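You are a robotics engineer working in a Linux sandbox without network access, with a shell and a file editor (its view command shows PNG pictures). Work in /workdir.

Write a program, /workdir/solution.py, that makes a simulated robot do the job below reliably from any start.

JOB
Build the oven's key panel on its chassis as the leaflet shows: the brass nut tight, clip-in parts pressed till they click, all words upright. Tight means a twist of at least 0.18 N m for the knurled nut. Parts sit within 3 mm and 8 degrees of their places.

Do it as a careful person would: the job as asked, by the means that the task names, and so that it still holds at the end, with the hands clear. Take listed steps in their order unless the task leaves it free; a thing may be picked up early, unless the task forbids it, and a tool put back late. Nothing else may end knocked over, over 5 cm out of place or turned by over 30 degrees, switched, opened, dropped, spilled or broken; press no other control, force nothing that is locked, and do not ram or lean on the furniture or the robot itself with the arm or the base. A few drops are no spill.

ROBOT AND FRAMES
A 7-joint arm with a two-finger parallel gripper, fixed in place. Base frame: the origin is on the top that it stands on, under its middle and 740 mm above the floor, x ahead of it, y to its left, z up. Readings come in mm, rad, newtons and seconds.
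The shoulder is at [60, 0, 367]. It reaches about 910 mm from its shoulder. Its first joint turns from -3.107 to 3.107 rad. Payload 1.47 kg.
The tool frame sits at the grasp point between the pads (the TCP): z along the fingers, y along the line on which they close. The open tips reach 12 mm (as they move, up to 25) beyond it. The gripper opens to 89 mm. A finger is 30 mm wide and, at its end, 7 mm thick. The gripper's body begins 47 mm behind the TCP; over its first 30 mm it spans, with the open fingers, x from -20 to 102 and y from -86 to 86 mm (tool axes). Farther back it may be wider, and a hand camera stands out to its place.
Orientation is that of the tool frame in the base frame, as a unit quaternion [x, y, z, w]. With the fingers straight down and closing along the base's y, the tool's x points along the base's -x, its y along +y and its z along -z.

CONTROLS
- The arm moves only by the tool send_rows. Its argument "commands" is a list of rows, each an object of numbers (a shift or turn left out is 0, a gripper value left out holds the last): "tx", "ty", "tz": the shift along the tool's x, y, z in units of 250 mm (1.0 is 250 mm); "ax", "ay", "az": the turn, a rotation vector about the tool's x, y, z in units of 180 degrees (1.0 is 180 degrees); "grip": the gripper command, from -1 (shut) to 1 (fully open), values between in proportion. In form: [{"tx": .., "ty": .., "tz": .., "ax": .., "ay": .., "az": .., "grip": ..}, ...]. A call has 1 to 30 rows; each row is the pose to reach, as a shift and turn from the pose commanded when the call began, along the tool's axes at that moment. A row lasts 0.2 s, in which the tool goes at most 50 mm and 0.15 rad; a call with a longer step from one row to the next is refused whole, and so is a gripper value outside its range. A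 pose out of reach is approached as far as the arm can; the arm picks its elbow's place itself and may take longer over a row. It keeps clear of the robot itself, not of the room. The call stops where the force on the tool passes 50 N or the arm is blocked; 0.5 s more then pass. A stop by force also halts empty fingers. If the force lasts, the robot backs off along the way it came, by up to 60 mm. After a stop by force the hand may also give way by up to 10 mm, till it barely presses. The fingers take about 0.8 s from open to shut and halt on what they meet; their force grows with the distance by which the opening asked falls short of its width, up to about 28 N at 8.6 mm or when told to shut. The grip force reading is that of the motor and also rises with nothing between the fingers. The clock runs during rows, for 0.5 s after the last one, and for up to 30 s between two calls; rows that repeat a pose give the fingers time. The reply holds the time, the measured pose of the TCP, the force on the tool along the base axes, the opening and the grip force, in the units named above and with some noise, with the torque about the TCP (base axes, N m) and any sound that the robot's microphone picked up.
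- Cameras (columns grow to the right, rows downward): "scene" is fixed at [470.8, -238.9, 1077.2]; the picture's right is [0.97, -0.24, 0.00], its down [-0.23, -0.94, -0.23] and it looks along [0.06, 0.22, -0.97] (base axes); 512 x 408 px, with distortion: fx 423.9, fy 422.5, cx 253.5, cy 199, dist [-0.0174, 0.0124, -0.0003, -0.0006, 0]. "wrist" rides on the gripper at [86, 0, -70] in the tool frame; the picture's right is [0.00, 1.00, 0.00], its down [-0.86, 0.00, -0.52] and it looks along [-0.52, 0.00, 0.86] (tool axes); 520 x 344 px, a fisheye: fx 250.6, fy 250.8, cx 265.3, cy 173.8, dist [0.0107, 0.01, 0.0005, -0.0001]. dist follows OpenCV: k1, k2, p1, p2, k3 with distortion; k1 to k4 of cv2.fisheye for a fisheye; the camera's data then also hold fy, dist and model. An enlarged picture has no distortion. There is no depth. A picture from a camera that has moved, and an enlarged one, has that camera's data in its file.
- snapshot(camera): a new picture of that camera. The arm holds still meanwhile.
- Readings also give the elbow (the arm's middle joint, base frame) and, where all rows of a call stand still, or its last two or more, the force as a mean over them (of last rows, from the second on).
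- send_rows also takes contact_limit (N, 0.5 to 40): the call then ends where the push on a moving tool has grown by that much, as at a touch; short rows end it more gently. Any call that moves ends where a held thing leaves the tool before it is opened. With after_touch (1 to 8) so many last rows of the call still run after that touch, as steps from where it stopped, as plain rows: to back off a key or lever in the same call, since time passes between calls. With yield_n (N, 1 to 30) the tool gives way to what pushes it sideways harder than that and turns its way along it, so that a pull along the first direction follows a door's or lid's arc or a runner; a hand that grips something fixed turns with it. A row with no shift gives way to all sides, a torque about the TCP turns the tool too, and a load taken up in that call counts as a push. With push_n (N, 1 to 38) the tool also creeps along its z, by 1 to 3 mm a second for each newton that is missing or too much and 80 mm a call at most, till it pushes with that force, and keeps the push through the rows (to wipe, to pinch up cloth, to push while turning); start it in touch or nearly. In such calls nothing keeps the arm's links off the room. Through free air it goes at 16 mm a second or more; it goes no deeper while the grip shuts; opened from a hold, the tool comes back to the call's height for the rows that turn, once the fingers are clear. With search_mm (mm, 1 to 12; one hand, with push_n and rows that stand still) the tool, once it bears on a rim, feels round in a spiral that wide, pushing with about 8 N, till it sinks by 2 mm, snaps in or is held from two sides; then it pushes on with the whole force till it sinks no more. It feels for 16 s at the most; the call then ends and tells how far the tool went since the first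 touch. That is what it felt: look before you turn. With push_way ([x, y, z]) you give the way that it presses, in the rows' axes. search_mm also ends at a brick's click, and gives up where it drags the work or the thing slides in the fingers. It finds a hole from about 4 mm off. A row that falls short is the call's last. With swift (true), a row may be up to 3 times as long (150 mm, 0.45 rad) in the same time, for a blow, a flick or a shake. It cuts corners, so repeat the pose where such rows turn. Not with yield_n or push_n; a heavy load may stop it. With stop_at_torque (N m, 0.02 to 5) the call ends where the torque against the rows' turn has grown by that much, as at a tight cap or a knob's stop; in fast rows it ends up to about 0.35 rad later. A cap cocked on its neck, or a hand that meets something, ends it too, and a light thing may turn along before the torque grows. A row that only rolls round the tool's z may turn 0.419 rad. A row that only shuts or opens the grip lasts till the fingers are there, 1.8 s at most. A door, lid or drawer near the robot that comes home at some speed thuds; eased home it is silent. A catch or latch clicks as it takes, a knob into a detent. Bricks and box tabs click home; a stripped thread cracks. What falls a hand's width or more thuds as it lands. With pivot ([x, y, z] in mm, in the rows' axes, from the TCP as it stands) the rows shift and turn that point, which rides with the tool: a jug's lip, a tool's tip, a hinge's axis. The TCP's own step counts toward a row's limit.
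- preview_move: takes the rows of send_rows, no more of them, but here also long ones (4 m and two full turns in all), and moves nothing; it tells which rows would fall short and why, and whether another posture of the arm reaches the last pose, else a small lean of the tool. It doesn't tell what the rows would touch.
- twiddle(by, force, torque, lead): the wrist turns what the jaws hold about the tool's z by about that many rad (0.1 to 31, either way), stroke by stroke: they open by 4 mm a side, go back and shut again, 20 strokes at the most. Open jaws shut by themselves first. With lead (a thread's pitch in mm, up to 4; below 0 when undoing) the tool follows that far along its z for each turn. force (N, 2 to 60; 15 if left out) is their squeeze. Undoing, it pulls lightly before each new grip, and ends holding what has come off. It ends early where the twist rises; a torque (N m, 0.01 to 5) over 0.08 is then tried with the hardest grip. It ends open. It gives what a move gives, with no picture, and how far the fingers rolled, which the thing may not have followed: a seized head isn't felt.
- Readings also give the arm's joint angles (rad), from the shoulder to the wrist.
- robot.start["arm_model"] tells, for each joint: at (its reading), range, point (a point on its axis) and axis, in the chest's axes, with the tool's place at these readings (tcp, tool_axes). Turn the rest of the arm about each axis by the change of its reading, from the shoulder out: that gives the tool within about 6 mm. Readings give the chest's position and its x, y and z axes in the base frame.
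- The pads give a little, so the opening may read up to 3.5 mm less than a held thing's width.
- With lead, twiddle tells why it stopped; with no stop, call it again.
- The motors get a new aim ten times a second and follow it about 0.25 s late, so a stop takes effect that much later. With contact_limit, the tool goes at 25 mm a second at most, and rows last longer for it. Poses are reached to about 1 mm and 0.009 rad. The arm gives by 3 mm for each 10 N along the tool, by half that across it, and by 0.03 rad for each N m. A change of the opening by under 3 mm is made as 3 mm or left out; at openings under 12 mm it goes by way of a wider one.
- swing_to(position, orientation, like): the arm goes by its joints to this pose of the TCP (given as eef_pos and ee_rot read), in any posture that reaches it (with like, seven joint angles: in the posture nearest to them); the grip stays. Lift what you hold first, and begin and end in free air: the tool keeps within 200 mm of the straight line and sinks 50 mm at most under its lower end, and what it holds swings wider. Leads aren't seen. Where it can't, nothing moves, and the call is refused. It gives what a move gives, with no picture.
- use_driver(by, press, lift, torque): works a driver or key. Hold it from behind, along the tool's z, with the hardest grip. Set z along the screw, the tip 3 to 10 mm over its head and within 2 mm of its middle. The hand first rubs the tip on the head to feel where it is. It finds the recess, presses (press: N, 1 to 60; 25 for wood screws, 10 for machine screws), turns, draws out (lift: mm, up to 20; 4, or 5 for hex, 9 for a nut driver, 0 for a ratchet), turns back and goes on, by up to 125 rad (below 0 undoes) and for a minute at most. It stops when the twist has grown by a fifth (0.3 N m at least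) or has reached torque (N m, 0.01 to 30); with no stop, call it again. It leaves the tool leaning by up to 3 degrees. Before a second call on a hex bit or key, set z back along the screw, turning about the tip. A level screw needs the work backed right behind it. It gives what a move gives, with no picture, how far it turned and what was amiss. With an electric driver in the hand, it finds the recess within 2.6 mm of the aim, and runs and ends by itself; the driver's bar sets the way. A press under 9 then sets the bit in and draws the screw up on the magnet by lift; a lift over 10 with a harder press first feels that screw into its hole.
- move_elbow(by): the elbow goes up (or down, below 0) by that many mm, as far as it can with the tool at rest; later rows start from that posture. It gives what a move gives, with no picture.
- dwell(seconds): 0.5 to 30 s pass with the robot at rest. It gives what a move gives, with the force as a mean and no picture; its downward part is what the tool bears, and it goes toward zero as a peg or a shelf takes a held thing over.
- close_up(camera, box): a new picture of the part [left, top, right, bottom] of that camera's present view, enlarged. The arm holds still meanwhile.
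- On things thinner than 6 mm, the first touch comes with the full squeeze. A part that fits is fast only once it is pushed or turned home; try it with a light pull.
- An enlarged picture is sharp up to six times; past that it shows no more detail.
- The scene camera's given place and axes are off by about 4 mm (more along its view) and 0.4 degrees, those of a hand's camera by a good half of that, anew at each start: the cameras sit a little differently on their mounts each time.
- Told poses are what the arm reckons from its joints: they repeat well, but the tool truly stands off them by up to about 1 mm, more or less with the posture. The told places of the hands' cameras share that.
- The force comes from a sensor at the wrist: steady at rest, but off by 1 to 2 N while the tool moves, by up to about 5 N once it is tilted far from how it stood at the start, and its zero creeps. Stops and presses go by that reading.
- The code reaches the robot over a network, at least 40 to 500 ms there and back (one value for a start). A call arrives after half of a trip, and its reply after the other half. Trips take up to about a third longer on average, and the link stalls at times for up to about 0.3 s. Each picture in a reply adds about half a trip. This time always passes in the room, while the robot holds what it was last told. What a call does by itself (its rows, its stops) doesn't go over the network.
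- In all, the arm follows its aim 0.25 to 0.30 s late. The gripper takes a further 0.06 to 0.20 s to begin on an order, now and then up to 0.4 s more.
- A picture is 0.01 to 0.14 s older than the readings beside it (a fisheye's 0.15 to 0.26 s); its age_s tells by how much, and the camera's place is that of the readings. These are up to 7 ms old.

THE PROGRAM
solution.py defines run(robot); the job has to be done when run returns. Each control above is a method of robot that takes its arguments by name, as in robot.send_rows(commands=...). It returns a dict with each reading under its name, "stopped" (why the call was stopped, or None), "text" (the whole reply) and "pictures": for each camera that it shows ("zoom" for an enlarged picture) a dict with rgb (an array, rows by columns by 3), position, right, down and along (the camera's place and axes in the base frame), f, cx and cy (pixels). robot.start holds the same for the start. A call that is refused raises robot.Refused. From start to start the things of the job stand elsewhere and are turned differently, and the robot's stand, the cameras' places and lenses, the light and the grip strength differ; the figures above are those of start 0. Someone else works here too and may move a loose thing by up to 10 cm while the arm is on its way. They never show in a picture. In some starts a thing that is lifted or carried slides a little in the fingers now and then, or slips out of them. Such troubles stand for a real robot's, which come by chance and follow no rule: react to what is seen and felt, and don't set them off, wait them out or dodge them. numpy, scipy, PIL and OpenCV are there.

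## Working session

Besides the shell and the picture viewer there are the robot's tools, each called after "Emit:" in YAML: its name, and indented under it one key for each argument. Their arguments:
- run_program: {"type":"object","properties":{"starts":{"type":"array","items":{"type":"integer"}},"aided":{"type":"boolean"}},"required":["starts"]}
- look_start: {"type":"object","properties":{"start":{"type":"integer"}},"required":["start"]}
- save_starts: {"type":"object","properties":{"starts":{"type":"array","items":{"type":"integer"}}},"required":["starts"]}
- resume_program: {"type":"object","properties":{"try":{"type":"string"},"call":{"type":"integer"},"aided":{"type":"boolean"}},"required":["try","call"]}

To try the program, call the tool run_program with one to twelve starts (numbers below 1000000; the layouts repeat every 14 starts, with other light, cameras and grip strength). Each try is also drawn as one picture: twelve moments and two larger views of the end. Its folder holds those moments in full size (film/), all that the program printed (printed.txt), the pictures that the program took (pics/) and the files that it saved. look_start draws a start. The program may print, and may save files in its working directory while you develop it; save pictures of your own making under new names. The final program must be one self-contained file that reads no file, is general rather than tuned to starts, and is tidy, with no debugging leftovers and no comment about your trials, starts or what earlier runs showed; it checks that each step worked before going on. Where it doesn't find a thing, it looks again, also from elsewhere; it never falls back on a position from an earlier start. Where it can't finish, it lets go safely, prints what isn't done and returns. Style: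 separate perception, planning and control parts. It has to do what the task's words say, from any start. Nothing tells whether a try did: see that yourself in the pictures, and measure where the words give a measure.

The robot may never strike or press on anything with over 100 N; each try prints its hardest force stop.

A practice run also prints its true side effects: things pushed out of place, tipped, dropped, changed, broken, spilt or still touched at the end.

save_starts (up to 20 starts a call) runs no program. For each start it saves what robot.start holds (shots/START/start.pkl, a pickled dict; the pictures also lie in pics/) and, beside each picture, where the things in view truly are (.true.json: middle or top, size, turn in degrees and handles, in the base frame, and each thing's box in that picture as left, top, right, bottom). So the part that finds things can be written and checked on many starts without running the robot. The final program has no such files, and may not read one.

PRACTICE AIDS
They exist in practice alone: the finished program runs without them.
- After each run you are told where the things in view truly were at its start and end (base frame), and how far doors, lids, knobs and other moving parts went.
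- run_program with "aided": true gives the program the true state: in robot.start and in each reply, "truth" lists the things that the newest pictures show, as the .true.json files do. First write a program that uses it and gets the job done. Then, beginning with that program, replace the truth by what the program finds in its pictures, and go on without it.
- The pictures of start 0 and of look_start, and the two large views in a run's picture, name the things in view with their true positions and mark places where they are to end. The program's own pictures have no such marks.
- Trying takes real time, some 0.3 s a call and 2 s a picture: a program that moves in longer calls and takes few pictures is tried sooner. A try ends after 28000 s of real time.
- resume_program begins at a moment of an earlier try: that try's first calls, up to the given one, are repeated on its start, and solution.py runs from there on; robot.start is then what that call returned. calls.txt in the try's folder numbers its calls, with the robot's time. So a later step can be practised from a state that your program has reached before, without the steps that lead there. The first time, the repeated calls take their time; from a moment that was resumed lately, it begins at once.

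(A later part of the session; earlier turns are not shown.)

```bash
cd /workdir && cat src/00_head.py src/10_geometry.py src/20_product.py
```

```text
"""Builds the microwave oven key panel on its chassis, in the order of the leaflet.

Lengths are in mm, angles in rad unless a name says otherwise, poses are 4x4 matrices.
The file has five parts: geometry, product data, perception, planning and control.
"""
import itertools
import re
from dataclasses import dataclass, field
from functools import cached_property, lru_cache

import cv2
import numpy as np
from scipy import ndimage, sparse
from scipy.spatial.transform import Rotation


# =============================================================================
# Geometry
# =============================================================================

UP = np.array([0.0, 0.0, 1.0])


def unit(v):
    v = np.asarray(v, float)
    return v / np.maximum(np.linalg.norm(v, axis=-1, keepdims=True), 1e-12)


def wrap(angle, period=2 * np.pi):
    return (angle + period / 2) % period - period / 2


def pose(position=(0, 0, 0), turn=(0, 0, 0)):
    """Pose from a position and a rotation vector."""
    T = np.eye(4)
    T[:3, :3] = cv2.Rodrigues(np.array(turn, float))[0]
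    T[:3, 3] = position
    return T


def flat_pose(x, y, z=0.0, yaw=0.0):
    return pose((x, y, z), (0, 0, yaw))


def inverse(T):
    out = np.eye(4)
    out[:3, :3] = T[:3, :3].T
    out[:3, 3] = -T[:3, :3].T @ T[:3, 3]
    return out


def apply(T, points):
    return np.asarray(points, float) @ T[:3, :3].T + T[:3, 3]


def shifted(T, by):
    out = T.copy()
    out[:3, 3] += by
    return out


def turn_of(T):
    return Rotation.from_matrix(T[:3, :3]).as_rotvec()


def yaw_of(T):
    return np.arctan2(T[1, 0], T[0, 0])


def heading(yaw):
    return np.array([np.cos(yaw), np.sin(yaw), 0.0])


def turn_between(a, b):
    """The least turn that takes one direction to another."""
    axis = np.cross(a, b)
    sine = np.linalg.norm(axis)
    return pose(turn=unit(axis if sine > 1e-9 else (1, 0, 0)) * np.arctan2(sine, np.dot(a, b)))


def angle_between(A, B):
    return np.linalg.norm(turn_of(inverse(A) @ B))


def stands(place):
    """Whether a part at this pose stands upright on the table."""
    return place[2, 2] > 0.999 and place[2, 3] < 0.5


def box_corners(low, high):
    return np.array(list(itertools.product(*zip(low, high))))


def tool_pose(position, yaw, pitch=0.0, roll=0.0):
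    """Fingers down with the camera side towards yaw; a positive pitch swings the tips that way."""
    return flat_pose(*position, yaw) @ pose(turn=(np.pi + roll, 0, 0)) @ pose(turn=(0, pitch, 0))


class Shape:
    """A thing as the camera sees it: short pieces of its edges, round walls, and solids that hide them."""

    def __init__(self):
        self.pieces, self.walls, self.blocks, self.posts = [], [], [], []

    def edge(self, a, b, face1, face2, bevel=0.0, weight=1.0, tone=0, step=4.0):
        """A straight convex edge between two faces; tone is +1 for a light thing on a dark ground."""
        a, b = np.array(a, float), np.array(b, float)
        length = np.linalg.norm(b - a)
        count = max(1, int(round(length / step)))
        for share in (np.arange(count) + 0.5) / count:
            middle = (a + b) / 2 + (b - a) * (share - 0.5) * (1 - min(2.0 / length, 0.4))
            self.pieces.append(np.r_[middle, (b - a) / length, face1, face2, 0.4 * length / count, bevel, weight, tone])
        return self

    def rim(self, size, z, up, at=(0, 0), inward=False, **look):
        """The four edges of a rectangle at height z; up is +1 on a top face, -1 on a bottom face."""
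        half, centre = np.array(size) / 2, np.r_[at, z]
        for axis, side in itertools.product((0, 1), (-1, 1)):
            out, along = np.eye(3)[axis] * side, np.eye(3)[1 - axis] * half[1 - axis]
            middle = centre + out * half[axis]
            self.edge(middle - along, middle + along, UP * up, -out if inward else out, **look)
        return self

    def block(self, size, z0, z1, at=(0, 0)):
        half = np.array(size) / 2
        self.blocks.append(np.r_[np.array(at) - half, z0, np.array(at) + half, z1])
        return self

    def post(self, radius, z0, z1, at=(0, 0)):
        self.posts.append(np.r_[at, radius, z0, z1])
        return self

    def box(self, size, z0, z1, at=(0, 0), solid=True, **look):
        self.rim(size, z1, 1, at, **look).rim(size, z0, -1, at, **look)
        if z1 - z0 > 3.5:
            for sx, sy in itertools.product((-1, 1), (-1, 1)):
                corner = np.array(at) + np.array(size) * (sx, sy) / 2
                self.edge(np.r_[corner, z0], np.r_[corner, z1], (sx, 0, 0), (0, sy, 0), **look)
        return self.block(size, z0, z1, at) if solid else self

    def collar(self, outer, inner, z0, z1, at=(0, 0), **look):
        """A rectangular wall round an opening."""
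        self.box(outer, z0, z1, at, solid=False, **look)
        self.rim(inner, z1, 1, at, True, **look).rim(inner, z0, -1, at, True, **look)
        for axis, side in itertools.product((0, 1), (-1, 1)):
            size, shift = list(outer), np.zeros(2)
            size[axis] = (outer[axis] - inner[axis]) / 2
            shift[axis] = side * (outer[axis] + inner[axis]) / 4
            self.block(size, z0, z1, np.array(at) + shift)
        return self

    def circle(self, radius, z, face1, face2, at=(0, 0), bevel=0.0, weight=1.0, tone=0, count=24):
        """A round edge between two faces whose normals are given as (outward, upward)."""
        for angle in np.arange(count) * 2 * np.pi / count:
            out = heading(angle)
            faces = [unit(out * face[0] + UP * face[1]) for face in (face1, face2)]
            self.pieces.append(np.r_[np.r_[at, z] + out * radius, np.cross(UP, out), faces[0], faces[1],
                                     min(2.4 / count, 0.1) * radius, bevel, weight, tone])
        return self

    def turned(self, profile, at=(0, 0), **look):
        """A turned body; its profile of (radius, z) runs from the underside over the outside to the top."""
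        profile = np.array(profile, float)
        steps = np.diff(profile, axis=0)
        faces = unit(np.c_[steps[:, 1], -steps[:, 0]])
        for (radius, z), face1, face2 in zip(profile[1:-1], faces[:-1], faces[1:]):
            if face1[0] * face2[1] - face1[1] * face2[0] > 0.05:
                self.circle(radius, z, face1, face2, at, **look)
        for (r0, z0), (r1, z1) in zip(profile[:-1], profile[1:]):
            if abs(r1 - r0) < 1e-6 and z1 - z0 > 2:
                self.post(r0, z0, z1, at)
                self.walls.append(np.r_[at, r0, z0, z1, look.get("weight", 1.0), look.get("tone", 0)])
        return self

    def add(self, other, at):
        """Take in another shape, shifted to a place."""
        x, y, z = at
        self.pieces += [np.r_[piece[:3] + at, piece[3:]] for piece in other.pieces]
        self.walls += [wall + (x, y, 0, z, z, 0, 0) for wall in other.walls]
        self.blocks += [block + (x, y, z, x, y, z) for block in other.blocks]
        self.posts += [post + (x, y, 0, z, z) for post in other.posts]
        return self

    @cached_property
    def boxes(self):
        """The lowest and the highest corner of the box round each solid."""
        round_posts = [(x - r, y - r, z0, x + r, y + r, z1) for x, y, r, z0, z1 in self.posts]
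        return np.reshape(self.blocks + round_posts, (-1, 2, 3))

    @cached_property
    def bounds(self):
        return self.boxes[:, 0].min(0), self.boxes[:, 1].max(0)

    def gap(self, points):
        """The distance of each point from the nearest solid; below zero inside one."""
        outside = [np.maximum(block[:3] - points, points - block[3:]) for block in self.blocks]
        outside += [np.c_[np.hypot(*(points[:, :2] - (x, y)).T) - radius,
                          np.maximum(z0 - points[:, 2], points[:, 2] - z1)]
                    for x, y, radius, z0, z1 in self.posts]
        gaps = [np.linalg.norm(np.maximum(out, 0), axis=1) + np.minimum(out.max(1), 0) for out in outside]
        return np.min(gaps, axis=0)

    def skin(self, step):
        """Points all over the faces of the blocks."""
        points = []
        for block in self.blocks:
            lines = [np.linspace(low, high, int((high - low) / step) + 2) for low, high in zip(block[:3], block[3:])]
            filled = np.stack(np.meshgrid(*lines), -1).reshape(-1, 3)
            points.append(filled[((filled == block[:3]) | (filled == block[3:])).any(1)])
        return np.concatenate(points)

    def hides(self, points, eye, margin=-0.15):
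        """Which points a solid, grown by margin, hides from the eye."""
        ray = eye - points
        ray = np.where(np.abs(ray) < 1e-9, 1e-9, ray)

        def crosses(blocks):
            t0 = (blocks[None, :, :3] - margin - points[:, None]) / ray[:, None]
            t1 = (blocks[None, :, 3:] + margin - points[:, None]) / ray[:, None]
            enter, leave = np.minimum(t0, t1).max(2), np.maximum(t0, t1).min(2)
            return ((enter < leave) & (leave > 0) & (enter < 1)).any(1)

        hidden = np.zeros(len(points), bool)
        if not (self.blocks or self.posts) or not crosses(np.concatenate(self.bounds)[None]).any():
            return hidden
        if self.blocks:
            hidden |= crosses(np.array(self.blocks))
        for x, y, radius, z0, z1 in self.posts:
            t0, t1 = (z0 - margin - points[:, 2]) / ray[:, 2], (z1 + margin - points[:, 2]) / ray[:, 2]
            first, last = np.maximum(np.minimum(t0, t1), 0), np.minimum(np.maximum(t0, t1), 1)
            offset = points[:, :2] - (x, y)
            nearest = np.clip(-(offset * ray[:, :2]).sum(1) / (ray[:, :2] ** 2).sum(1), first, last)
            passes = np.linalg.norm(offset + ray[:, :2] * nearest[:, None], axis=1)
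            hidden |= (first < last) & (passes < radius + margin)
        return hidden

    def seen_from(self, eye, cull=True):
        """The edge pieces as seen from the eye (in the shape's frame); hidden ones get no weight or are left out."""
        rows = list(self.pieces)
        for x, y, radius, z0, z1, weight, tone in self.walls:
            towards = np.arctan2(eye[1] - y, eye[0] - x)
            spread = np.arccos(min(radius / max(np.hypot(eye[0] - x, eye[1] - y), 1e-6), 1.0))
            count = max(1, int(round((z1 - z0) / 3)))
            for side, k in itertools.product((-1, 1), range(count)):
                out = heading(towards + side * spread)
                along = np.cross(UP, out)
                rows.append(np.r_[np.r_[x, y, z0 + (z1 - z0) * (k + 0.5) / count] + out * radius, UP, unit(out + along),
                                  unit(out - along), 0.4 * (z1 - z0) / count, 0.0, weight * (spread > 0.9), tone])
        rows = np.array(rows)
        points, tangent, face1, face2 = (rows[:, k:k + 3] for k in (0, 3, 6, 9))
        half, bevel, weight, tone = rows[:, 12:].T
        view = unit(eye - points)
        facing = np.c_[(face1 * view).sum(1), (face2 * view).sum(1)]
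        outline = facing.min(1) < 0.0
        out = unit(np.cross(tangent, view))
        out *= np.where(((face1 + face2) * out).sum(1) < 0, -1.0, 1.0)[:, None]
        weight = weight * np.where(outline, 1.0, np.where(facing.min(1) < 0.15, 0.5, 0.3))
        weight = weight * (facing.max(1) > 0.15) * (np.abs((tangent * view).sum(1)) < 0.93)
        weight = weight * ~self.hides(points, eye)
        points = points + bevel[:, None] * (np.where(outline[:, None], out, unit(face1 + face2)) - face1 - face2)
        edges = Edges(points, tangent * half[:, None], out, weight, tone * outline, outline)
        return edges.pick(weight > 0) if cull else edges


@dataclass
class Edges:
    points: np.ndarray
    span: np.ndarray
    out: np.ndarray
    weight: np.ndarray
    tone: np.ndarray
    outline: np.ndarray

    def pick(self, which):
        return Edges(*(values[which] for values in vars(self).values()))



# =============================================================================
# Product data: the parts, the chassis and the leaflet's steps
# =============================================================================
# A part's frame has its origin in the middle of its underside and x the way its words read.
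# The chassis' frame has its origin in the middle of the plate's top and y towards the display.

PLATE_HEIGHT, WOOD_SIZE = 24.0, (139.5, 278.5)
THREAD_PITCH, NUT_TORQUE = 1.0, 0.25    # mm, and N m with a margin over the 0.18 asked for
DISPLAY_Y, KEYS_Y, WELLS_Y, OPEN_Y = 101.7, 33.67, -81.34, -114.37
BEEPER_AT, SHAFT_AT = (-34.0, -14.36), (0.0, -40.35)
KEY_PITCH = (26.0, 14.5)
UP_FACE = (0, 1)
KEY_PLACES = [(i * KEY_PITCH[0], j * KEY_PITCH[1]) for j in (1, -1) for i in (-1, 0, 1)]


@dataclass(eq=False)
class Body:
    """What parts of one build have in common."""
    size: tuple
    shape: Shape
    entry: float         # how far above home it can first meet something
    guided: float        # how far above home it is safely within its guides
    tips: float          # height of the finger tips over its underside while it is fitted
    round: bool = False
    deck: float = None   # height of the face that has its outline, if that is not its top
    head: tuple = None   # length and width of a block on that face, which the jaws may take instead
    web: tuple = None    # width of what is between two windows in its top, and the y of such pairs
    prod: tuple = None   # height and heading of the shut finger tips where they press on it
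    coiled: bool = False
    either_end: bool = False    # it is the same upside down
    hollow: float = None        # depth of its hollow underside, whose floor has a bore

    def __post_init__(self):
        self.deck, self.head = self.deck or self.size[2], self.head or self.size[:2]
        self.prod = self.prod or (self.size[2], -np.pi / 2)
        self.centre = UP * self.size[2] / 2
        self.flip = self.rolled((np.pi, 0, 0))
        self.solid = Shape().post(self.size[0] / 2, 0, self.size[2]) if self.round else self.shape

    def outline(self, grow=0.0, z=0.0, step=3.0):
        """Points round the body's footprint."""
        a, b = self.size[0] / 2 + grow, self.size[1] / 2 + grow
        if self.round:
            angles = np.linspace(0, 2 * np.pi, int(2 * np.pi * a / step) + 4, endpoint=False)
            return np.c_[a * np.cos(angles), a * np.sin(angles), 0 * angles + z]
        xs, ys = np.linspace(-a, a, int(2 * a / step) + 2), np.linspace(-b, b, int(2 * b / step) + 2)
        return np.array([(x, y, z) for x in xs for y in (-b, b)] + [(x, y, z) for x in (-a, a) for y in ys[1:-1]])

    def corners(self, grow=0.0):
        a, b = self.size[0] / 2 + grow, self.size[1] / 2 + grow
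        return box_corners((-a, -b, 0), (a, b, self.size[2]))

    def skin(self):
        """Points over the body's sides and underside."""
        rings = [self.outline(-inset, 0.0, 7.0) for inset in np.arange(0, self.size[1] / 2, 7.0)]
        return np.concatenate(rings + [self.outline(0.0, z, 7.0) for z in (self.size[2] / 2, self.size[2])])

    def rolled(self, turn):
        """A turn about the body's centre."""
        return pose(self.centre, turn) @ pose(-self.centre)

    def tidied(self, place):
        """Of the poses that look alike, the one that is most upright and, if the body is round, has its y level."""
        if self.either_end and place[2, 2] < 0:
            place = place @ self.flip
        return place @ flat_pose(0, 0, 0, np.arctan2(place[2, 1], place[2, 0])) if self.round else place

    def on_ground(self, turn):
        """The pose of the body, turned so, that touches the table with its centre over the origin."""
        place = pose(turn=turn_of(turn)) @ pose(-self.centre)
        return shifted(place, -apply(place, self.corners())[:, 2].min() * UP)

    def on_face(self, place):
        """The pose in which the body lies on the table on the face that looks down the most."""
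        place = self.tidied(place)
        face = np.argmax(np.abs(place[2, :3]))
        lying = self.on_ground(turn_between(np.sign(place[2, face]) * place[:3, face], UP) @ place)
        return shifted(lying, apply(place, self.centre) * (1, 1, 0))


@dataclass(eq=False)
class Part:
    name: str
    body: Body
    colour: tuple              # red, green and blue, with the table's grey as one
    seat: tuple                # its origin on the chassis when it is home
    mark: np.ndarray = None    # what is printed on its top
    worded: bool = False
    joint: str = "clip"        # or "thread", or "rest" for a part that only lies on its place
    turn: float = 0.0          # heading of the hand on the chassis while a round part is fitted


MARK_SCALE = 4    # pixels of a mark to the mm


def stroke_mark(size, strokes, width, light=True):
    """A printed sign, drawn from strokes; rows run with y."""
    fine = 8 * MARK_SCALE
    image = np.zeros((size[1] * fine, size[0] * fine), np.uint8)
    lines = [np.round((np.array(stroke) + np.array(size) / 2) * fine).astype(np.int32) for stroke in strokes]
    cv2.polylines(image, lines, False, 255, int(width * fine))
    return cv2.resize(image, None, fx=1 / 8, fy=1 / 8, interpolation=cv2.INTER_AREA) * np.float32(1 if light else -1)


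def hole_mark(diameter):
    return stroke_mark((int(diameter) + 6,) * 2, [[(0, -0.05), (0, 0.05)]], diameter, light=False)


LETTERS = {
    "S": [[(1, .8), (.75, 1), (.25, 1), (0, .78), (.2, .56), (.8, .44), (1, .22), (.75, 0), (.25, 0), (0, .2)]],
    "T": [[(0, 1), (1, 1)], [(.5, 1), (.5, 0)]],
    "O": [[(0, .3), (0, .7), (.28, 1), (.72, 1), (1, .7), (1, .3), (.72, 0), (.28, 0), (0, .3)]],
    "P": [[(0, 0), (0, 1), (.75, 1), (1, .8), (1, .6), (.75, .4), (0, .4)]],
    "A": [[(0, 0), (.5, 1), (1, 0)], [(.15, .3), (.85, .3)]],
    "R": [[(0, 0), (0, 1), (.7, 1), (.92, .82), (.92, .62), (.7, .45), (0, .45)], [(.55, .45), (1, 0)]],
    "E": [[(1, 0), (0, 0), (0, 1), (1, 1)], [(0, .5), (.9, .5)]],
    "N": [[(0, 0), (0, 1), (1, 0), (1, 1)]],
}


def word_mark(word, spans, height):
    width = 0.19 * height
    strokes = [(left + width / 2, (width - height) / 2) + np.array(stroke) * (right - left - width, height - width)
               for letter, (left, right) in zip(word, spans) for stroke in LETTERS[letter]]
    return stroke_mark((int(spans[-1][1]) * 2 + 2, 10), strokes, width)


def cap_marks():
    """The signs on the six small caps, in the order of the key card."""
    around, along = np.linspace(0, 2 * np.pi, 25), np.linspace(-5.7, 5.7, 25)
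    circle = np.c_[np.cos(around), np.sin(around)]
    signs = [([[4.2 * circle[k], -4.2 * circle[k]] for k in (2, 6, 10)], True),
             ([np.c_[along, y - 0.7 * np.sin(along * 1.15)] for y in (-2.8, 0, 2.8)], True),
             ([[(-2.7, 4.2), (2.7, 4.2), (-2.7, -4.2), (2.7, -4.2), (-2.7, 4.2)]], False),
             ([[(-3.5, 0), (3.5, 0)]], False),
             ([radius * circle for radius in (4.4, 1.8, 1.0, 0.3)], True),
             ([[(-3.5, 0), (3.5, 0)], [(0, -3.5), (0, 3.5)]], True)]
    return [stroke_mark((15, 10), strokes, 1.1, light) for strokes, light in signs]


def washer_shape(radius, bore, height, chamfer):
    shape = Shape().turned([(bore + 1, 0), (radius - chamfer, 0), (radius, chamfer), (radius, height - chamfer),
                            (radius - chamfer, height), (bore + 1, height), (bore, height - 1),
                            (bore, 1), (bore + 1, 0)])
    shape.posts.pop()
    return shape


def peg_shape(radius, height, foot, head, **look):
    return Shape().turned([(0, 0), (radius - foot, 0), (radius, foot), (radius, height - head),
                           (radius - head, height), (0, height)], **look)


def spring_shape():
    shape = Shape().turned([(0, 0), (5.4, 0), (5.4, 13.5), (0, 13.5)], count=16)
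    return shape.circle(4.2, 13.5, UP_FACE, (-1, 0), count=16)


def key_shape(size):
    return Shape().box(size[:2], 0, size[2], bevel=0.5)


def display_board_shape():
    shape = Shape().box((66, 28), 6.9, 8.5, bevel=0.3)
    return shape.box((49.5, 18.8), 8.5, 16.4, bevel=0.3).box((50, 18), 0, 6.9, bevel=0.3)


def switch_board_shape():
    shape = Shape().box((72, 47), 6.9, 8.5, bevel=0.3).box((40, 18), 0, 6.9, bevel=0.3)
    for at in KEY_PLACES:
        shape.rim((10, 10), 12.5, 1, at, bevel=0.4, step=5).block((10, 10), 8.5, 12.5, at)
    return shape


def frame_shape():
    shape = Shape().box((88, 58), 0, 18, bevel=0.5).rim((82, 52), 0, -1, inward=True)
    for at in KEY_PLACES:
        shape.rim((20.8, 14.8), 18, 1, at, inward=True, bevel=0.3, step=5)
    return shape


def cover_shape():
    shape = Shape().box((84, 44), 0, 20, bevel=0.4).rim((78, 38), 0, -1, inward=True)
    return shape.rim((56.5, 24.4), 20, 1, inward=True, weight=2.0)


def chassis_shape():
    shape = Shape().box((95, 264), -11, 0.4, bevel=1.0, step=9, weight=0.3).block(WOOD_SIZE, -PLATE_HEIGHT, -11)
    shape.collar((56.7, 24.7), (50.5, 18.5), 0.6, 5.8, (0, DISPLAY_Y), tone=1, bevel=0.75)
    shape.collar((46.7, 24.7), (40.5, 18.5), 0.6, 5.8, (0, KEYS_Y), tone=1, bevel=0.75)
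    for side in (-1, 1):
        for x, y, length in ((37.2, DISPLAY_Y, 37.2), (39.2, KEYS_Y, 51.2), (23.2, OPEN_Y, 19.3)):
            shape.box((3, length), 0.6, 5.8, (side * x, y), tone=1, bevel=1.06)
        for y in (-90, 90):
            shape.block((22, 25), -11, 2, (side * 58.6, y))
        shape.collar((38.65, 22.65), (32.5, 16.55), 0.6, 6.9, (side * 25, WELLS_Y), bevel=0.75)
        shape.turned([(0, 0.4), (3.05, 0.4), (3.05, 9.7), (1.85, 10.9), (0, 10.9)], (side * 12.5, OPEN_Y),
                     tone=1, count=12)
    shape.turned([(7.22, 0.6), (9.45, 0.6), (10.35, 1.5), (10.35, 4), (9.45, 4.9), (8.12, 4.9), (7.22, 4),
                  (7.22, 1.8), (8, 0.6)], BEEPER_AT, tone=1)
    shape.turned([(0, 0.4), (5, 0.4), (5, 18), (3.4, 19.6), (3, 19.6), (3, 27.2), (1.8, 28.4), (0, 28.4)], SHAFT_AT,
                 count=16, weight=0.5)
    return shape


def leaflet_shape():
    """A leaning sheet's frame has its origin in the middle of its foot and y up the sheet."""
    shape = Shape().rim((421, 298), 0, 1, (0, 149), step=12).block((421, 298), -100, 0, (0, 149))
    for x, y0 in ((-202, 8), (-101, 95), (1, 8), (103, 95), (204, 8)):
        shape.edge((x, y0, 0), (x, 270, 0), UP, (1, 0, 0), step=15, weight=0.5)
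    return shape.rim((34, 67), 0, 1, (104, 46), step=6)


def card_shape():
    shape = Shape().rim((201, 201), 0, 1, (0, 100), step=12).block((201, 201), -100, 0, (0, 100))
    return shape.rim((178, 160), 0, 1, (0, 88), step=10).rim((164, 76), 0, 1, (0, 99), step=10, weight=0.5)


CHASSIS = chassis_shape()
SHEET_LEAN = pose(turn=(np.radians(60), 0, 0))
# Each sheet's shape, and where it may stand: a middle in the chassis' frame, a distance and an angle.
SHEETS = [(leaflet_shape(), (0, 230), 200, 20), (card_shape(), (350, 230), 210, 50)]
ROBOT_STAND = (Shape().block((400, 346), 68, 102, (-59, 43)).block((320, 230), 0, 70, (-50, 10))
               .post(72, 100, 440, (60, 0)))
WALL = Shape().block((2400, 100), -30, 1200, (0, 740))    # behind the table; its origin is on the table's front edge


def leaflet_steps():
    """The parts in the order in which the leaflet has them fitted."""
    gold, green, slate = (1.05, 0.78, 0.24), (0.30, 0.68, 0.38), (0.46, 0.50, 0.58)
    beeper = Body((14, 14, 13), peg_shape(7, 13.3, 0.8, 0.6).circle(1.4, 13.3, UP_FACE, UP_FACE, count=8, weight=3),
                  5, 3.3, 6.5, round=True)
    switch_board = Body((72, 47, 12.5), switch_board_shape(), 6, 4.3, 2.5, deck=8.5, prod=(8.5, 0.0))
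    display_board = Body((66, 28, 16.4), display_board_shape(), 6, 4.3, 2.5, deck=8.5, head=(49.5, 18.8))
    ring = Body((46, 46, 7.6), washer_shape(23.1, 5.35, 7.6, 0.85), 23, 1.5, 1.8, round=True)
    spring = Body((11, 11, 14), spring_shape(), 11, 1.5, 7, round=True, coiled=True, either_end=True)
    nut = Body((25.5, 25.5, 9), washer_shape(12.65, 5.26, 9.2, 0.8), 16, 8.5, 2.0, round=True)
    frame = Body((88, 58, 18), frame_shape(), 12, 4.3, 6, web=(31.2, (-KEY_PITCH[1], KEY_PITCH[1])))
    cover = Body((84, 44, 20), cover_shape(), 14, 4.3, 9)
    cap = Body((20, 14, 16), key_shape((20, 14, 16)), 6, 4.9, 10)
    key = Body((32, 16, 17), key_shape((32, 16, 17)), 7, 5.4, 9.5)
    bar = Body((56, 26, 18), key_shape((56, 26, 18)), 14, 4.3, 9)
    knob = Body((36, 36, 21), peg_shape(18.1, 21.3, 0.8, 0.1).circle(14.4, 0, (0, -1), (-1, 0)),
                19, 6.3, 8, round=True, hollow=9.5)
    caps = {"blue": (0.38, 0.70, 1.08), "orange": (1.33, 0.74, 0.27), "yellow": (1.36, 1.16, 0.33),
            "white": (1.33, 1.33, 1.28), "purple": (0.78, 0.52, 0.93), "black": (0.27, 0.27, 0.27)}
    colon = stroke_mark((4, 14), [[(0, y - 0.1), (0, y + 0.1)] for y in (1.2, -4.45)], 2.0)
    start = word_mark("START", [(-12.5, -8), (-7.6, -3.1), (-3.2, 1.8), (2.6, 7.4), (7.8, 12.3)], 5.4)
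    stop = word_mark("STOP", [(-12.4, -7), (-6.4, -1), (-0.7, 5.8), (6.7, 12)], 6.4)
    opens = word_mark("OPEN", [(-14.8, -7.4), (-6.1, -0.1), (1.1, 7.1), (8.3, 14.7)], 7.4)
    return [
        Part("beeper", beeper, gold, (*BEEPER_AT, 0), hole_mark(2.8)),
        Part("switch board", switch_board, green, (0, KEYS_Y, 0)),
        Part("display board", display_board, green, (0, DISPLAY_Y, 0), colon, worded=True),
        Part("scale ring", ring, (1.3, 1.3, 1.3), (*SHAFT_AT, 0), joint="rest", turn=np.radians(-75)),
        Part("left spring", spring, (0.7, 0.7, 0.7), (-12.5, OPEN_Y, 0), joint="rest"),
        Part("right spring", spring, (0.7, 0.7, 0.7), (12.5, OPEN_Y, 0), joint="rest"),
        Part("knurled nut", nut, gold, (*SHAFT_AT, 7.6), joint="thread"),
        Part("key frame", frame, slate, (0, KEYS_Y, 0)),
        Part("display cover", cover, slate, (0, DISPLAY_Y, 0)),
        *[Part(f"{name} cap", cap, colour, (x, KEYS_Y + y, 12), mark)
          for (name, colour), (x, y), mark in zip(caps.items(), KEY_PLACES, cap_marks())],
        Part("START key", key, (0.36, 0.88, 0.45), (25, WELLS_Y, 0), start, worded=True),
        Part("STOP key", key, (1.12, 0.33, 0.30), (-25, WELLS_Y, 0), stop, worded=True),
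        Part("OPEN key", bar, slate, (0, OPEN_Y, 0), opens, worded=True),
        Part("timer knob", knob, (0.3, 0.3, 0.3), (*SHAFT_AT, 8.7)),
    ]


# The hand, in the tool frame.

FULL_OPENING = 89.0
RELEASE = 4.5    # how much the jaws open to let a fitted part go


def tip_reach(opening):
    """How far the finger tips stand beyond the TCP; the fingers swing on links as they shut."""
    return np.sqrt(55.0 ** 2 - (opening / 2 - 9.0) ** 2) - 30.0


def finger_shape(opening):
    shape, tip = Shape(), tip_reach(opening)
    for side, (width, thickness, back, front) in itertools.product((-1, 1), ((30, 7, 38, 0), (18, 13, 38, 10))):
        shape.block((width, thickness), tip - back, tip - front, (0, side * (opening + thickness) / 2))
    return shape


def palm_shape(opening):
    """The fingers' links, the gripper's body and the camera on its stalk."""
    shape, tip = Shape(), tip_reach(opening)
    for side, (thickness, back, front) in itertools.product((-1, 1), ((22, 50, 38), (35, 62, 50))):
        shape.block((34, thickness), tip - back, tip - front, (0, side * (opening + thickness) / 2))
    shape.block((34, 106 + 0.76 * opening), -95, tip - 62).block((40, 112), -77, -47).block((60, 116), -105, -77)
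    shape.block((76, 116), -200, -105).block((38, 48), -138, -85, (-39, 0))
    return shape.block((40, 30), -98, -57, (90, 0)).block((50, 14), -130, -85, (55, 0))
```

```bash
cd /workdir && cat src/30_view.py src/32_fit.py src/34_find.py src/36_track.py
```

```text
# =============================================================================
# Perception: pictures and the fitting of shapes to them
# =============================================================================

def grain_of(image, blur):
    """Where an image has edges and how they run: (cos, sin) of twice the normal's angle, spread by blur."""
    dx, dy = (cv2.Sobel(image, cv2.CV_32F, order, 1 - order, scale=0.125) for order in (1, 0))
    grain = np.dstack([(dx * dx - dy * dy).sum(2), 2 * (dx * dy).sum(2)])
    power = np.linalg.norm(grain, axis=2, keepdims=True)
    grain *= np.sqrt(power) / (power + 0.01) / (np.sqrt(power) + 0.25)
    return cv2.GaussianBlur(grain, (0, 0), blur) * max(1.0, 0.6 * blur)


class View:
    """A picture with its camera's pose in the base frame, and the fingers that are in it as (shape, pose) pairs."""

    def __init__(self, picture, correction=np.eye(4), hand=()):
        self.rgb = np.asarray(picture["rgb"], np.float32)
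        self.told = np.eye(4)
        self.told[:3, :3] = Rotation.from_matrix(np.c_[picture["right"], picture["down"], picture["along"]]).as_matrix()
        self.told[:3, 3] = picture["position"]
        self.pose = self.told @ correction
        self.focal = np.array([picture["f"], picture.get("fy", picture["f"])], float)
        self.centre = np.array([picture["cx"], picture["cy"]], float)
        self.model, self.dist = picture.get("model"), picture.get("dist")
        self.size = np.array(self.rgb.shape[1::-1])
        self.shade = np.sqrt(self.rgb + 12.0)
        self.hand, self.grain_cache = list(hand), {}

    def grain(self, blur):
        if blur not in self.grain_cache:
            self.grain_cache[blur] = grain_of(cv2.GaussianBlur(self.shade, (0, 0), 0.8), blur)
        return self.grain_cache[blur]

    def pixels(self, points):
        """Pixels of points given in the camera's frame."""
        xy, depth = points[..., :2], points[..., 2:]
        if self.model == "fisheye":
            radius = np.maximum(np.linalg.norm(xy, axis=-1, keepdims=True), 1e-9)
            angle = np.arctan2(radius, depth)
            xy = xy / radius * angle * (1 + sum(k * angle ** (2 * i + 2) for i, k in enumerate(self.dist)))
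        else:
            xy = xy / np.maximum(depth, 1e-3)
            if self.model == "radial":
                square = np.minimum((xy ** 2).sum(-1, keepdims=True), 1.0)
                xy = xy * (1 + self.dist[0] * square + self.dist[1] * square ** 2)
        return xy * self.focal + self.centre

    def project(self, points):
        return self.pixels(apply(inverse(self.pose), points))

    def pixels_per_mm(self, point):
        return self.focal[0] / max(apply(inverse(self.pose), point)[2], 1.0)

    def shows(self, pixels, border=4):
        return ((pixels > border) & (pixels < self.size - 1 - border)).all(-1)

    def sample(self, pixels, image=None):
        image = self.rgb if image is None else image
        grid = np.asarray(pixels, np.float32).reshape(-1, pixels.shape[-2], 2)
        values = cv2.remap(image, grid, None, cv2.INTER_LINEAR, borderMode=cv2.BORDER_REPLICATE)
        return values.reshape(pixels.shape[:-1] + image.shape[2:])

    def flat(self, plane, xs, ys, image=None):
        """The picture as it falls on the plane z = 0 of a pose, with a row for each y, and where it has pixels."""
        x, y = np.meshgrid(xs, ys)
        pixels = self.project(apply(plane, np.dstack([x, y, 0 * x])))
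        return self.sample(pixels, image), self.shows(pixels, 1)

    def edge_pixels(self, edges, in_camera):
        """Middles, half spans and outward normals of edge pieces in the picture."""
        middle = self.pixels(apply(in_camera, edges.points))
        span = self.pixels(apply(in_camera, edges.points + edges.span)) - middle
        normal = unit(span[:, ::-1] * (1, -1))
        outward = self.pixels(apply(in_camera, edges.points + 0.3 * edges.out)) - middle
        return middle, span, normal * np.where((normal * outward).sum(1) < 0, -1.0, 1.0)[:, None]


class Matches:
    """For each edge piece, the few steps in colour that the picture shows across it."""

    def __init__(self, view, edges, in_camera, reach):
        self.view, self.edges = view, edges
        self.middle, span, self.normal = view.edge_pixels(edges, in_camera)
        across = np.arange(-np.ceil(reach) - 3, np.ceil(reach) + 3.1, 0.5)
        grid = (self.middle[:, None, None] + np.linspace(-1, 1, 7)[None, :, None, None] * span[:, None, None]
                + across[None, None, :, None] * self.normal[:, None, None])
        slope = ndimage.gaussian_filter1d(view.sample(grid, view.shade).mean(1), 1.8, axis=1, order=1) * 2
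        strength = np.linalg.norm(slope, axis=2)
        strength *= slope.sum(2) * edges.tone[:, None] <= 0
        before, here, after = strength[:, :-2], strength[:, 1:-1], strength[:, 2:]
        peak = (here > before) & (here >= after) & (np.abs(across[1:-1]) <= reach)
        place = across[1:-1] + 0.25 * (after - before) / np.maximum(2 * here - before - after, 1e-6)
        best = np.argsort(-here * peak, axis=1)[:, :3]
        self.offset = np.take_along_axis(place, best, 1)
        self.strength = np.take_along_axis(here * peak, best, 1)

    def misses(self, in_camera, points=None):
        """How far each piece lies from where it was sought, along its normal, in pixels."""
        points = self.edges.points if points is None else points
        return ((self.view.pixels(apply(in_camera, points)) - self.middle) * self.normal).sum(1)


@dataclass
class Fit:
    pose: np.ndarray
    score: float     # share of the edges in sight that the picture bears out
    seen: float      # share of the edges facing the camera that are in sight


def edges_in_sight(shape, T, view, covers=(), margin=1.0):
    """The edges of a shape at pose T that the view shows, and their share; covers are (shape, pose) pairs."""
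    edges = shape.seen_from(apply(inverse(T), view.pose[:3, 3]))
    points = apply(T, edges.points)
    keep = view.shows(view.project(points))
    for cover, place in [*covers, *view.hand]:
        back = inverse(place)
        keep &= ~cover.hides(apply(back, points), apply(back, view.pose[:3, 3]), margin)
    return edges.pick(keep), edges.weight[keep].sum() / max(edges.weight.sum(), 1e-9)


def solve_edges(sights, place, slack, rounds, seeds=()):
    """Gauss-Newton on values that place(values, index) turns into a shape's pose in each camera.

    sights(values) gives (view, edges) pairs, slack is the prior's deviation for each value, and
    rounds lists (reach, spread) in pixels. Seeds are the poses at which the first round seeks the edges.
    Returns the values and the share of edges that agree.
    """
    slack = np.array(slack, float)
    values, score = np.zeros(len(slack)), 0.0
    for reach, spread in rounds:
        found = [(index, Matches(view, edges, seeds[index] if seeds else place(values, index), reach))
                 for index, (view, edges) in enumerate(sights(values)) if len(edges.points) > 5]
        if not found:
            return values, 0.0
        misses = lambda v: np.concatenate([matches.misses(place(v, index)) for index, matches in found])
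        start = misses(values)
        slopes = np.stack([(misses(values + step) - start) * 1e3 for step in np.diag(slack) * 1e-3], 1)
        offset = np.concatenate([matches.offset for _, matches in found])
        strength = np.concatenate([matches.strength for _, matches in found])
        weight = np.concatenate([matches.edges.weight for _, matches in found])
        clear = strength ** 2 / (strength ** 2 + 0.15 ** 2)
        change, rows = np.zeros(len(slack)), np.arange(len(start))
        for _ in range(6):
            close = 1 / (1 + ((offset - (start + slopes @ change)[:, None]) / spread) ** 2) ** 2
            best = np.argmax(np.sqrt(strength) * clear * close, axis=1)
            trust = weight * (clear * close)[rows, best]
            normal = slopes.T @ (slopes * trust[:, None]) + np.eye(len(slack))
            change = np.linalg.solve(normal, slopes.T @ (trust * (offset[rows, best] - start)) - values / slack)
        values, score, seeds = values + change * slack, trust.sum() / weight.sum(), ()
    return values, score


def refine(shape, views, guess, slack, covers=(), rounds=((8, 4), (5, 2), (3, 1.5))):
    """Fit a shape's pose; slack is how far it may shift along and turn about its own axes.

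    Of several views each may be off a little, as the arm's told poses are.
    """
    at = lambda values: guess @ pose(values[:3], values[3:6])
    cameras, several = [inverse(view.pose) for view in views], len(views) > 1
    off = lambda values, index: (*values[6 + 2 * index:8 + 2 * index], 0) if several else 0
    values, score = solve_edges(lambda v: [(view, edges_in_sight(shape, at(v), view, covers)[0]) for view in views],
                                lambda v, index: shifted(cameras[index] @ at(v), off(v, index)),
                                [*slack] + [0.25, 0.25] * len(views) * several, rounds)
    return Fit(at(values), score, max(edges_in_sight(shape, at(values), view, covers)[1] for view in views))


def agreements(shape, view, guess, shifts, blur, covers=()):
    """How well a shape's edges lie along the picture's, for each shift of a guessed pose; blur is in pixels."""
    camera = inverse(view.pose)
    edges, _ = edges_in_sight(shape, guess, view, covers)
    if len(edges.points) < 6:
        return np.zeros(len(shifts))
    edges = edges.pick(np.unique(np.linspace(0, len(edges.points) - 1, 90).astype(int)))
    x, y = view.edge_pixels(edges, camera @ guess)[2].T
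    points, moves = np.float32(apply(camera @ guess, edges.points)), np.float32(shifts @ camera[:3, :3].T)
    pixels = view.pixels(points + moves[:, None])
    grain = view.sample(pixels, view.grain(blur))
    along = np.maximum(grain[..., 0] * (x * x - y * y) + grain[..., 1] * 2 * x * y, 0)
    return along @ edges.weight / edges.weight.sum()


def search(shape, view, guesses, shifts, blur, covers=(), count=1):
    """The best few of the guessed poses, each tried at all the shifts (base frame)."""
    scores = np.array([agreements(shape, view, guess, shifts, blur, covers) for guess in guesses])
    best = []
    while len(best) < count and (not best or scores.max() > 0):
        i, j = np.unravel_index(np.argmax(scores), scores.shape)
        best.append(shifted(guesses[i], shifts[j]))
        scores[:, np.linalg.norm(shifts - shifts[j], axis=1) < 4] = 0
    return best


def grid(reach, step, axes=((1, 0, 0), (0, 1, 0))):
    """Shifts that fill a disc in the plane of two axes."""
    line = np.arange(-np.floor(reach / step), np.floor(reach / step) + 1) * step
    flat = np.array(list(itertools.product(line, line)))
    return flat[np.linalg.norm(flat, axis=1) <= reach] @ np.array(axes, float)


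def fit_mount(shape, views, guess):
    """Where the hand camera truly sits and where the chassis is, from views taken at several headings."""
    slack = [3, 3, 3, 0.006, 0.006, 0.006, 10, 10, 0.02, 0.002, 0.002, 0.05] + [0.2, 0.2, 0.2] * len(views)
    mount = lambda v: pose(v[:3], v[3:6])
    at = lambda v: guess @ pose(v[6:9], v[9:12])
    camera = lambda v, index: shifted(views[index].told @ mount(v), v[12 + 3 * index:15 + 3 * index])

    def sights(values):
        for index, view in enumerate(views):
            view.pose = camera(values, index)
            yield view, edges_in_sight(shape, at(values), view)[0]

    def seed(view):
        fits = [refine(shape, [view], start, (2, 2, 3, 0.004, 0.004, 0.01), rounds=((10, 6), (8, 4), (5, 2), (3, 1.5)))
                for start in search(shape, view, [guess], grid(16, 0.7), 2.0, count=3)]
        return inverse(view.pose) @ max(fits, key=lambda fit: fit.score).pose

    values, score = solve_edges(sights, lambda v, index: inverse(camera(v, index)) @ at(v), slack,
                                ((3, 40), (8, 4), (5, 2), (3, 1.5)), [seed(view) for view in views])
    return mount(values), Fit(at(values), score, 1.0)


ON_TABLE = (4, 4, 0.5, 0.002, 0.002, 0.08)


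def levelled(chassis):
    return flat_pose(*chassis[:2, 3], PLATE_HEIGHT, yaw_of(chassis))


def find_chassis(shape, view):
    """The chassis in a wide view, found by its dark plate between two strips of wood."""
    xs, ys = np.arange(250, 800, 3.0), np.arange(-520, 480, 3.0)
    flat, shown = view.flat(flat_pose(0, 0, 13), xs, ys)
    warmth = (flat[..., 0] - flat[..., 2]) / (flat.sum(2) + 60) * shown
    x, y = np.meshgrid(*[np.arange(-53, 54) * 3.0] * 2)
    best = []
    for yaw in np.radians(np.arange(-90, 90, 5)):
        across, along = np.abs(x * np.cos(yaw) + y * np.sin(yaw)), np.abs(y * np.cos(yaw) - x * np.sin(yaw))
        strips = (across > 50) & (across < 69) & (along < 138)
        others = (across < 85) & (along < 152) & ~strips
        match = cv2.filter2D(warmth, -1, strips / strips.sum() - others / others.sum())
        row, column = np.unravel_index(np.argmax(match), match.shape)
        best.append((match[row, column], xs[column], ys[row], yaw))
    _, x, y, yaw = max(best)
    fits = []
    for flip in (0, np.pi):
        guesses = [flat_pose(x, y, PLATE_HEIGHT, yaw + flip + turn) for turn in np.radians(np.arange(-6, 7, 1.5))]
        for guess in search(shape, view, guesses, grid(80, 2.0), 1.0, count=4):
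            fits.append(refine(shape, [view], guess, ON_TABLE, rounds=((3, 2), (2, 1))))
    best = max(fits, key=lambda fit: fit.score * fit.seen)
    return Fit(levelled(best.pose), best.score, best.seen)


def find_sheet(sheet, view, chassis):
    """The leaflet or the key card, which lean back behind the chassis; a fit scores less if little of it is seen."""
    shape, middle, reach, angle = sheet
    x, y, _ = apply(chassis, (*middle, 0))
    turns = yaw_of(chassis) + np.radians(np.arange(-angle, angle + 1, 3))
    guesses = [flat_pose(x, y, 0, turn) @ SHEET_LEAN for turn in turns]
    fits = []
    for guess in search(shape, view, guesses, grid(reach, 6), 2.5, count=8):
        guesses = [flat_pose(*guess[:3, 3], yaw_of(guess) + turn) @ SHEET_LEAN for turn in np.radians(np.arange(-3, 4))]
        guess = search(shape, view, guesses, grid(10, 2), 1.0)[0]
        fit = refine(shape, [view], guess, (3, 2, 2, 0.02, 0.02, 0.01), rounds=((3, 2), (2, 1.5)))
        fits.append(Fit(fit.pose, fit.score * min(2 * fit.seen, 1), fit.seen))
    return max(fits, key=lambda fit: fit.score)


def silhouette(view, shape, place, grow=0.0):
    """The pixels that a shape's solids cover."""
    mask = np.zeros(view.rgb.shape[:2], np.uint8)
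    camera = inverse(view.pose) @ place
    for low, high in shape.boxes:
        points = apply(camera, list(itertools.product(*np.linspace(low - grow, high + grow, 7).T)))
        points = points[points[:, 2] > 0.2 * np.linalg.norm(points, axis=1)]
        if len(points) > 2:
            cv2.fillConvexPoly(mask, cv2.convexHull(view.pixels(points).astype(np.int32)), 1)
    return mask


def table_colour(view, chassis):
    """The table's colour beside the chassis."""
    flat, shown = view.flat(chassis @ pose((0, 0, -PLATE_HEIGHT)), np.arange(85, 300, 3.0), np.arange(-130, 130, 3.0))
    return np.median(flat[shown], axis=0)


def table_edge(view, chassis):
    """Where the table ends in front of the chassis, as a y of the chassis' frame."""
    ys = np.arange(-420.0, -145.0)
    flat, shown = view.flat(chassis @ pose((0, 0, -PLATE_HEIGHT)), np.arange(-100, 200, 4.0), ys, view.shade)
    steps = np.linalg.norm(ndimage.gaussian_filter1d(flat, 2.0, axis=0, order=1), axis=2) * shown
    return ys[np.argmax(np.median(steps, axis=1))]


def colour_misses(part, colours, table, steps):
    """How far colours are from a part's own, given that light and glare vary."""
    seen, best = colours / table, np.inf
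    glare = np.linspace(0, 2, steps).reshape((-1,) + (1,) * seen.ndim)
    for gain in np.geomspace(0.35, 2.6, steps):
        miss = np.minimum(np.hypot(gain * np.array(part.colour), glare), 250 / table) - seen
        miss = 2.5 * np.linalg.norm(miss, axis=-1) / (seen.mean(-1) + 0.5) + 0.18 * glare[..., 0]
        best = np.minimum(best, miss.min(0) + 0.25 * np.log(gain) ** 2)
    return best


def surface_miss(part, view, place, table):
    """How unlike the part the picture is where it is posed: in colour, and for a spring in the glint of its coils."""
    pixels = view.project(apply(place, part.body.outline(-1.9, part.body.deck - 0.5, 1.5)))
    pixels = pixels[view.shows(pixels)]
    if len(pixels) < 6:
        return 0.5
    miss = 0.6 * max(float(colour_misses(part, np.median(view.sample(pixels), axis=0), table, 32)) - 0.12, 0)
    if part.body.coiled:
        scale, grey = view.pixels_per_mm(place[:3, 3]), view.shade.mean(2)
        detail = cv2.GaussianBlur(grey, (0, 0), max(0.25 * scale, 0.7)) - cv2.GaussianBlur(grey, (0, 0), 0.8 * scale)
        inside = np.concatenate([part.body.outline(grow, z) for grow in (-3.5, -2, -0.7) for z in (4.5, 9, 13)])
        glint = np.percentile(np.abs(view.sample(view.project(apply(place, inside)), detail)), 30)
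        miss += 0.3 * (0.7 - min(glint / 0.12, 1))
    return miss


def mark_match(mark, view, place, height):
    """How well a mark at some height on a part matches the picture as it is posed, and turned by half a turn."""
    rows, columns = mark.shape
    xs, ys = ((np.arange(count + 8) - (count + 7) / 2) / MARK_SCALE for count in (columns, rows))
    flat = view.flat(place @ pose(height * UP), xs, ys)[0].mean(2)
    flat -= cv2.GaussianBlur(flat, (0, 0), 3 * MARK_SCALE)
    mark = cv2.GaussianBlur(mark, (0, 0), 0.3 * MARK_SCALE)
    mark -= cv2.GaussianBlur(mark, (0, 0), 3 * MARK_SCALE)
    contrast = flat[6:-6, 6:-6].std()
    clear = contrast / np.hypot(contrast, 2.0)
    return [clear * cv2.matchTemplate(np.ascontiguousarray(image), mark, cv2.TM_CCOEFF_NORMED).max()
            for image in (flat, flat[::-1, ::-1])]


@dataclass
class Sighting:
    part: Part
    pose: np.ndarray
    quality: float    # about 0.7 for a good sight of the right part, under 0.35 for a wrong one
    legible: bool     # its print, if it has one, was read

    @property
    def sure(self):
        return self.legible and self.quality > 0.45


def judge(part, view, fit, table):
    """Whether a fitted shape is this part, with its pose turned the way its print reads."""
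    quality = fit.score * min(1.0, fit.seen / 0.8) - surface_miss(part, view, fit.pose, table)
    if part.mark is None:
        return Sighting(part, fit.pose, quality, True)
    upright, turned = mark_match(part.mark, view, fit.pose, part.body.size[2])
    legible = max(upright, turned) > 0.58 and (abs(upright - turned) > 0.15 or not part.worded)
    place = fit.pose @ flat_pose(0, 0, 0, np.pi) if legible and part.worded and turned > upright else fit.pose
    return Sighting(part, place, quality + 0.3 * (min(max(upright, turned), 0.7) - 0.6), legible)


def disc(radius):
    return cv2.getStructuringElement(cv2.MORPH_ELLIPSE, (2 * radius + 1,) * 2)


def things_on_table(view, xs, ys, table, covers):
    """A map of what differs from the table, less the known things."""
    plane = flat_pose(0, 0, 8)
    known = sum(silhouette(view, shape, place, 1.0) for shape, place in covers + view.hand).astype(np.float32)
    flat, shown = view.flat(plane, xs, ys, cv2.GaussianBlur(view.rgb, (0, 0), 1.0))
    known = (view.flat(plane, xs, ys, known)[0] > 0) | ~shown
    sharp = np.linalg.norm(view.flat(plane, xs, ys, view.grain(0.5))[0], axis=2)
    light = (flat / table).mean(2)
    tint = np.linalg.norm(flat / table - light[..., None], axis=2) / (light + 0.1)
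    bare = (tint < 0.12) & (light > 0.55) & (sharp < 0.25)
    things = cv2.morphologyEx((~bare & ~known).astype(np.uint8), cv2.MORPH_CLOSE, disc(2))
    holes, _ = ndimage.label(things == 0)
    things[np.bincount(holes.ravel())[holes] < 2000] = 1
    return cv2.morphologyEx(things * ~known, cv2.MORPH_OPEN, disc(2))


def find_parts(view, parts, scene, covers, region):
    """All that the view shows of these parts, standing on the table within a region (x0, y0, x1, y1)."""
    xs, ys, table = np.arange(region[0], region[2], 1.0), np.arange(region[1], region[3], 1.0), scene.table
    things = things_on_table(view, xs, ys, table, covers)
    on_table = scene.from_edge(np.dstack([*np.meshgrid(xs, ys), np.zeros(things.shape)])) > 6
    sightings = []
    for body in sorted({part.body for part in parts}, key=lambda body: -body.size[0] * body.size[1]):
        room = (cv2.distanceTransform(things, cv2.DIST_L2, 5) > 0.3 * body.size[1]) & on_table
        labels, count = ndimage.label(room)
        step = 1 if body.size[0] < 15 else 2
        turns = [0.0] if body.round else np.arange(0, np.pi, min(5.0 / body.size[0], 0.2))
        for label in range(1, count + 1):
            rows, columns = np.nonzero(labels[::step, ::step] == label)
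            if not 0 < len(rows) < 8000:
                continue
            spots = np.c_[xs[::step][columns], ys[::step][rows], 0 * rows]
            middle = spots.mean(0)
            guesses = [flat_pose(*middle, turn) for turn in turns]
            wanted = 2 + len(rows) * step ** 2 // 500
            for guess in search(body.shape, view, guesses, spots - middle, step, covers, wanted):
                fit = refine(body.shape, [view], guess, ON_TABLE, covers, ((4, 2), (3, 1.5), (2, 1)))
                seen = [judge(part, view, fit, table) for part in parts if part.body is body]
                sightings += [sighting for sighting in seen if sighting.quality > 0.25]
                if max(sighting.quality for sighting in seen) > (0.52 if body.size[0] > 30 else 0.65):
                    outline = apply(fit.pose, body.outline(-1.0))[:, :2] - region[:2]
                    cv2.fillConvexPoly(things, cv2.convexHull(outline.astype(np.int32)), 0)
    return sightings


def overlap(body, place, other, its_place):
    """Whether two standing bodies claim the same piece of table."""
    def reaches_into(a, A, b, B):
        local = apply(inverse(B) @ A, np.r_[a.outline(-3.0), [(0, 0, 0)]])[:, :2]
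        half = np.array(b.size[:2]) / 2
        return (np.linalg.norm(local, axis=1) < half[0] if b.round else (np.abs(local) < half).all(1)).any()
    return reaches_into(body, place, other, its_place) or reaches_into(other, its_place, body, place)


def assign(sightings):
    """One sighting for each part, the surest first; a small thing inside a large one is part of that."""
    rank = lambda sighting: sighting.quality + 0.1 * np.log(sighting.part.body.size[0] / 20) + 0.1 * sighting.legible
    chosen = {}
    for new in sorted(sightings, key=rank, reverse=True):
        clashes = (overlap(new.part.body, new.pose, old.part.body, old.pose) for old in chosen.values())
        if new.part not in chosen and not any(clashes):
            chosen[new.part] = new
    return chosen


def sight_standing(kin, view, guess, table, covers, reach=10.0):
    """A closer sight of what stands upright near the guessed pose, which is one of a few parts of the same build."""
    body, scale = kin[0].body, view.pixels_per_mm(guess[:3, 3])
    step = max(reach / 9, 1.5 / scale)
    turned = [guess @ flat_pose(0, 0, 0, turn) for turn in np.radians((0,) if body.round else np.arange(-9, 10, 3))]
    starts = [guess] + search(body.shape, view, turned, grid(reach, step), round(0.7 * step * scale), covers, 3)
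    sightings = []
    for start, spread in itertools.product(starts, (3, 6)):
        fit = refine(body.shape, [view], start, (2, 2, 0.2, 0.002, 0.002, 0.05), covers,
                     ((max(4, 1.2 * step * scale), spread), (spread + 1, 2), (3, 1.5)))
        fit.pose = flat_pose(*fit.pose[:2, 3], guess[2, 3], yaw_of(fit.pose))
        sightings += [judge(part, view, fit, table) for part in kin]
    return max(sightings, key=lambda sighting: sighting.quality)


def has_slid(body, place, before, after):
    """Whether a held body has moved in the fingers between two views of the hand camera; place is its first pose."""
    hand = before.hand[0]
    eye, middle, across = before.pose[:3, 3], apply(place, (0, 0, body.size[2] / 2)), hand[1][:3, 1]
    plane, along = pose(middle), unit(middle - eye)
    plane[:3, :3] = np.c_[across, np.cross(along, across), along]
    xs, ys = (np.arange(-half, half, 0.2) for half in (body.size[1] / 2 + 1, (body.size[0] + body.size[2]) / 2 + 8))
    beyond = 2 * apply(plane, [(x, y, 0) for y in ys for x in xs]) - eye
    covered = lambda shape, T, margin: shape.hides(apply(inverse(T), beyond), apply(inverse(T), eye), margin)
    rows, columns = np.nonzero((covered(body.solid, place, 0.5) & ~covered(*hand, 0.8)).reshape(len(ys), len(xs)))
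    steps = []
    for view in (before, after):
        flat = view.flat(view.pose @ inverse(before.pose) @ plane, xs, ys, view.shade)[0]
        slope = np.linalg.norm(ndimage.gaussian_filter(flat, (1.2, 2.5, 0), order=(1, 0, 0)), axis=2)
        steps.append(slope / (slope + 0.08))
    shifts = np.arange(-40, 41)
    likeness = np.array([np.corrcoef(steps[0][rows, columns],
                                     steps[1][np.clip(rows + by, 0, len(ys) - 1), columns])[0, 1] for by in shifts])
    return likeness[np.abs(shifts) <= 2].max() < max(likeness.max() - 0.08, 0.12)
```

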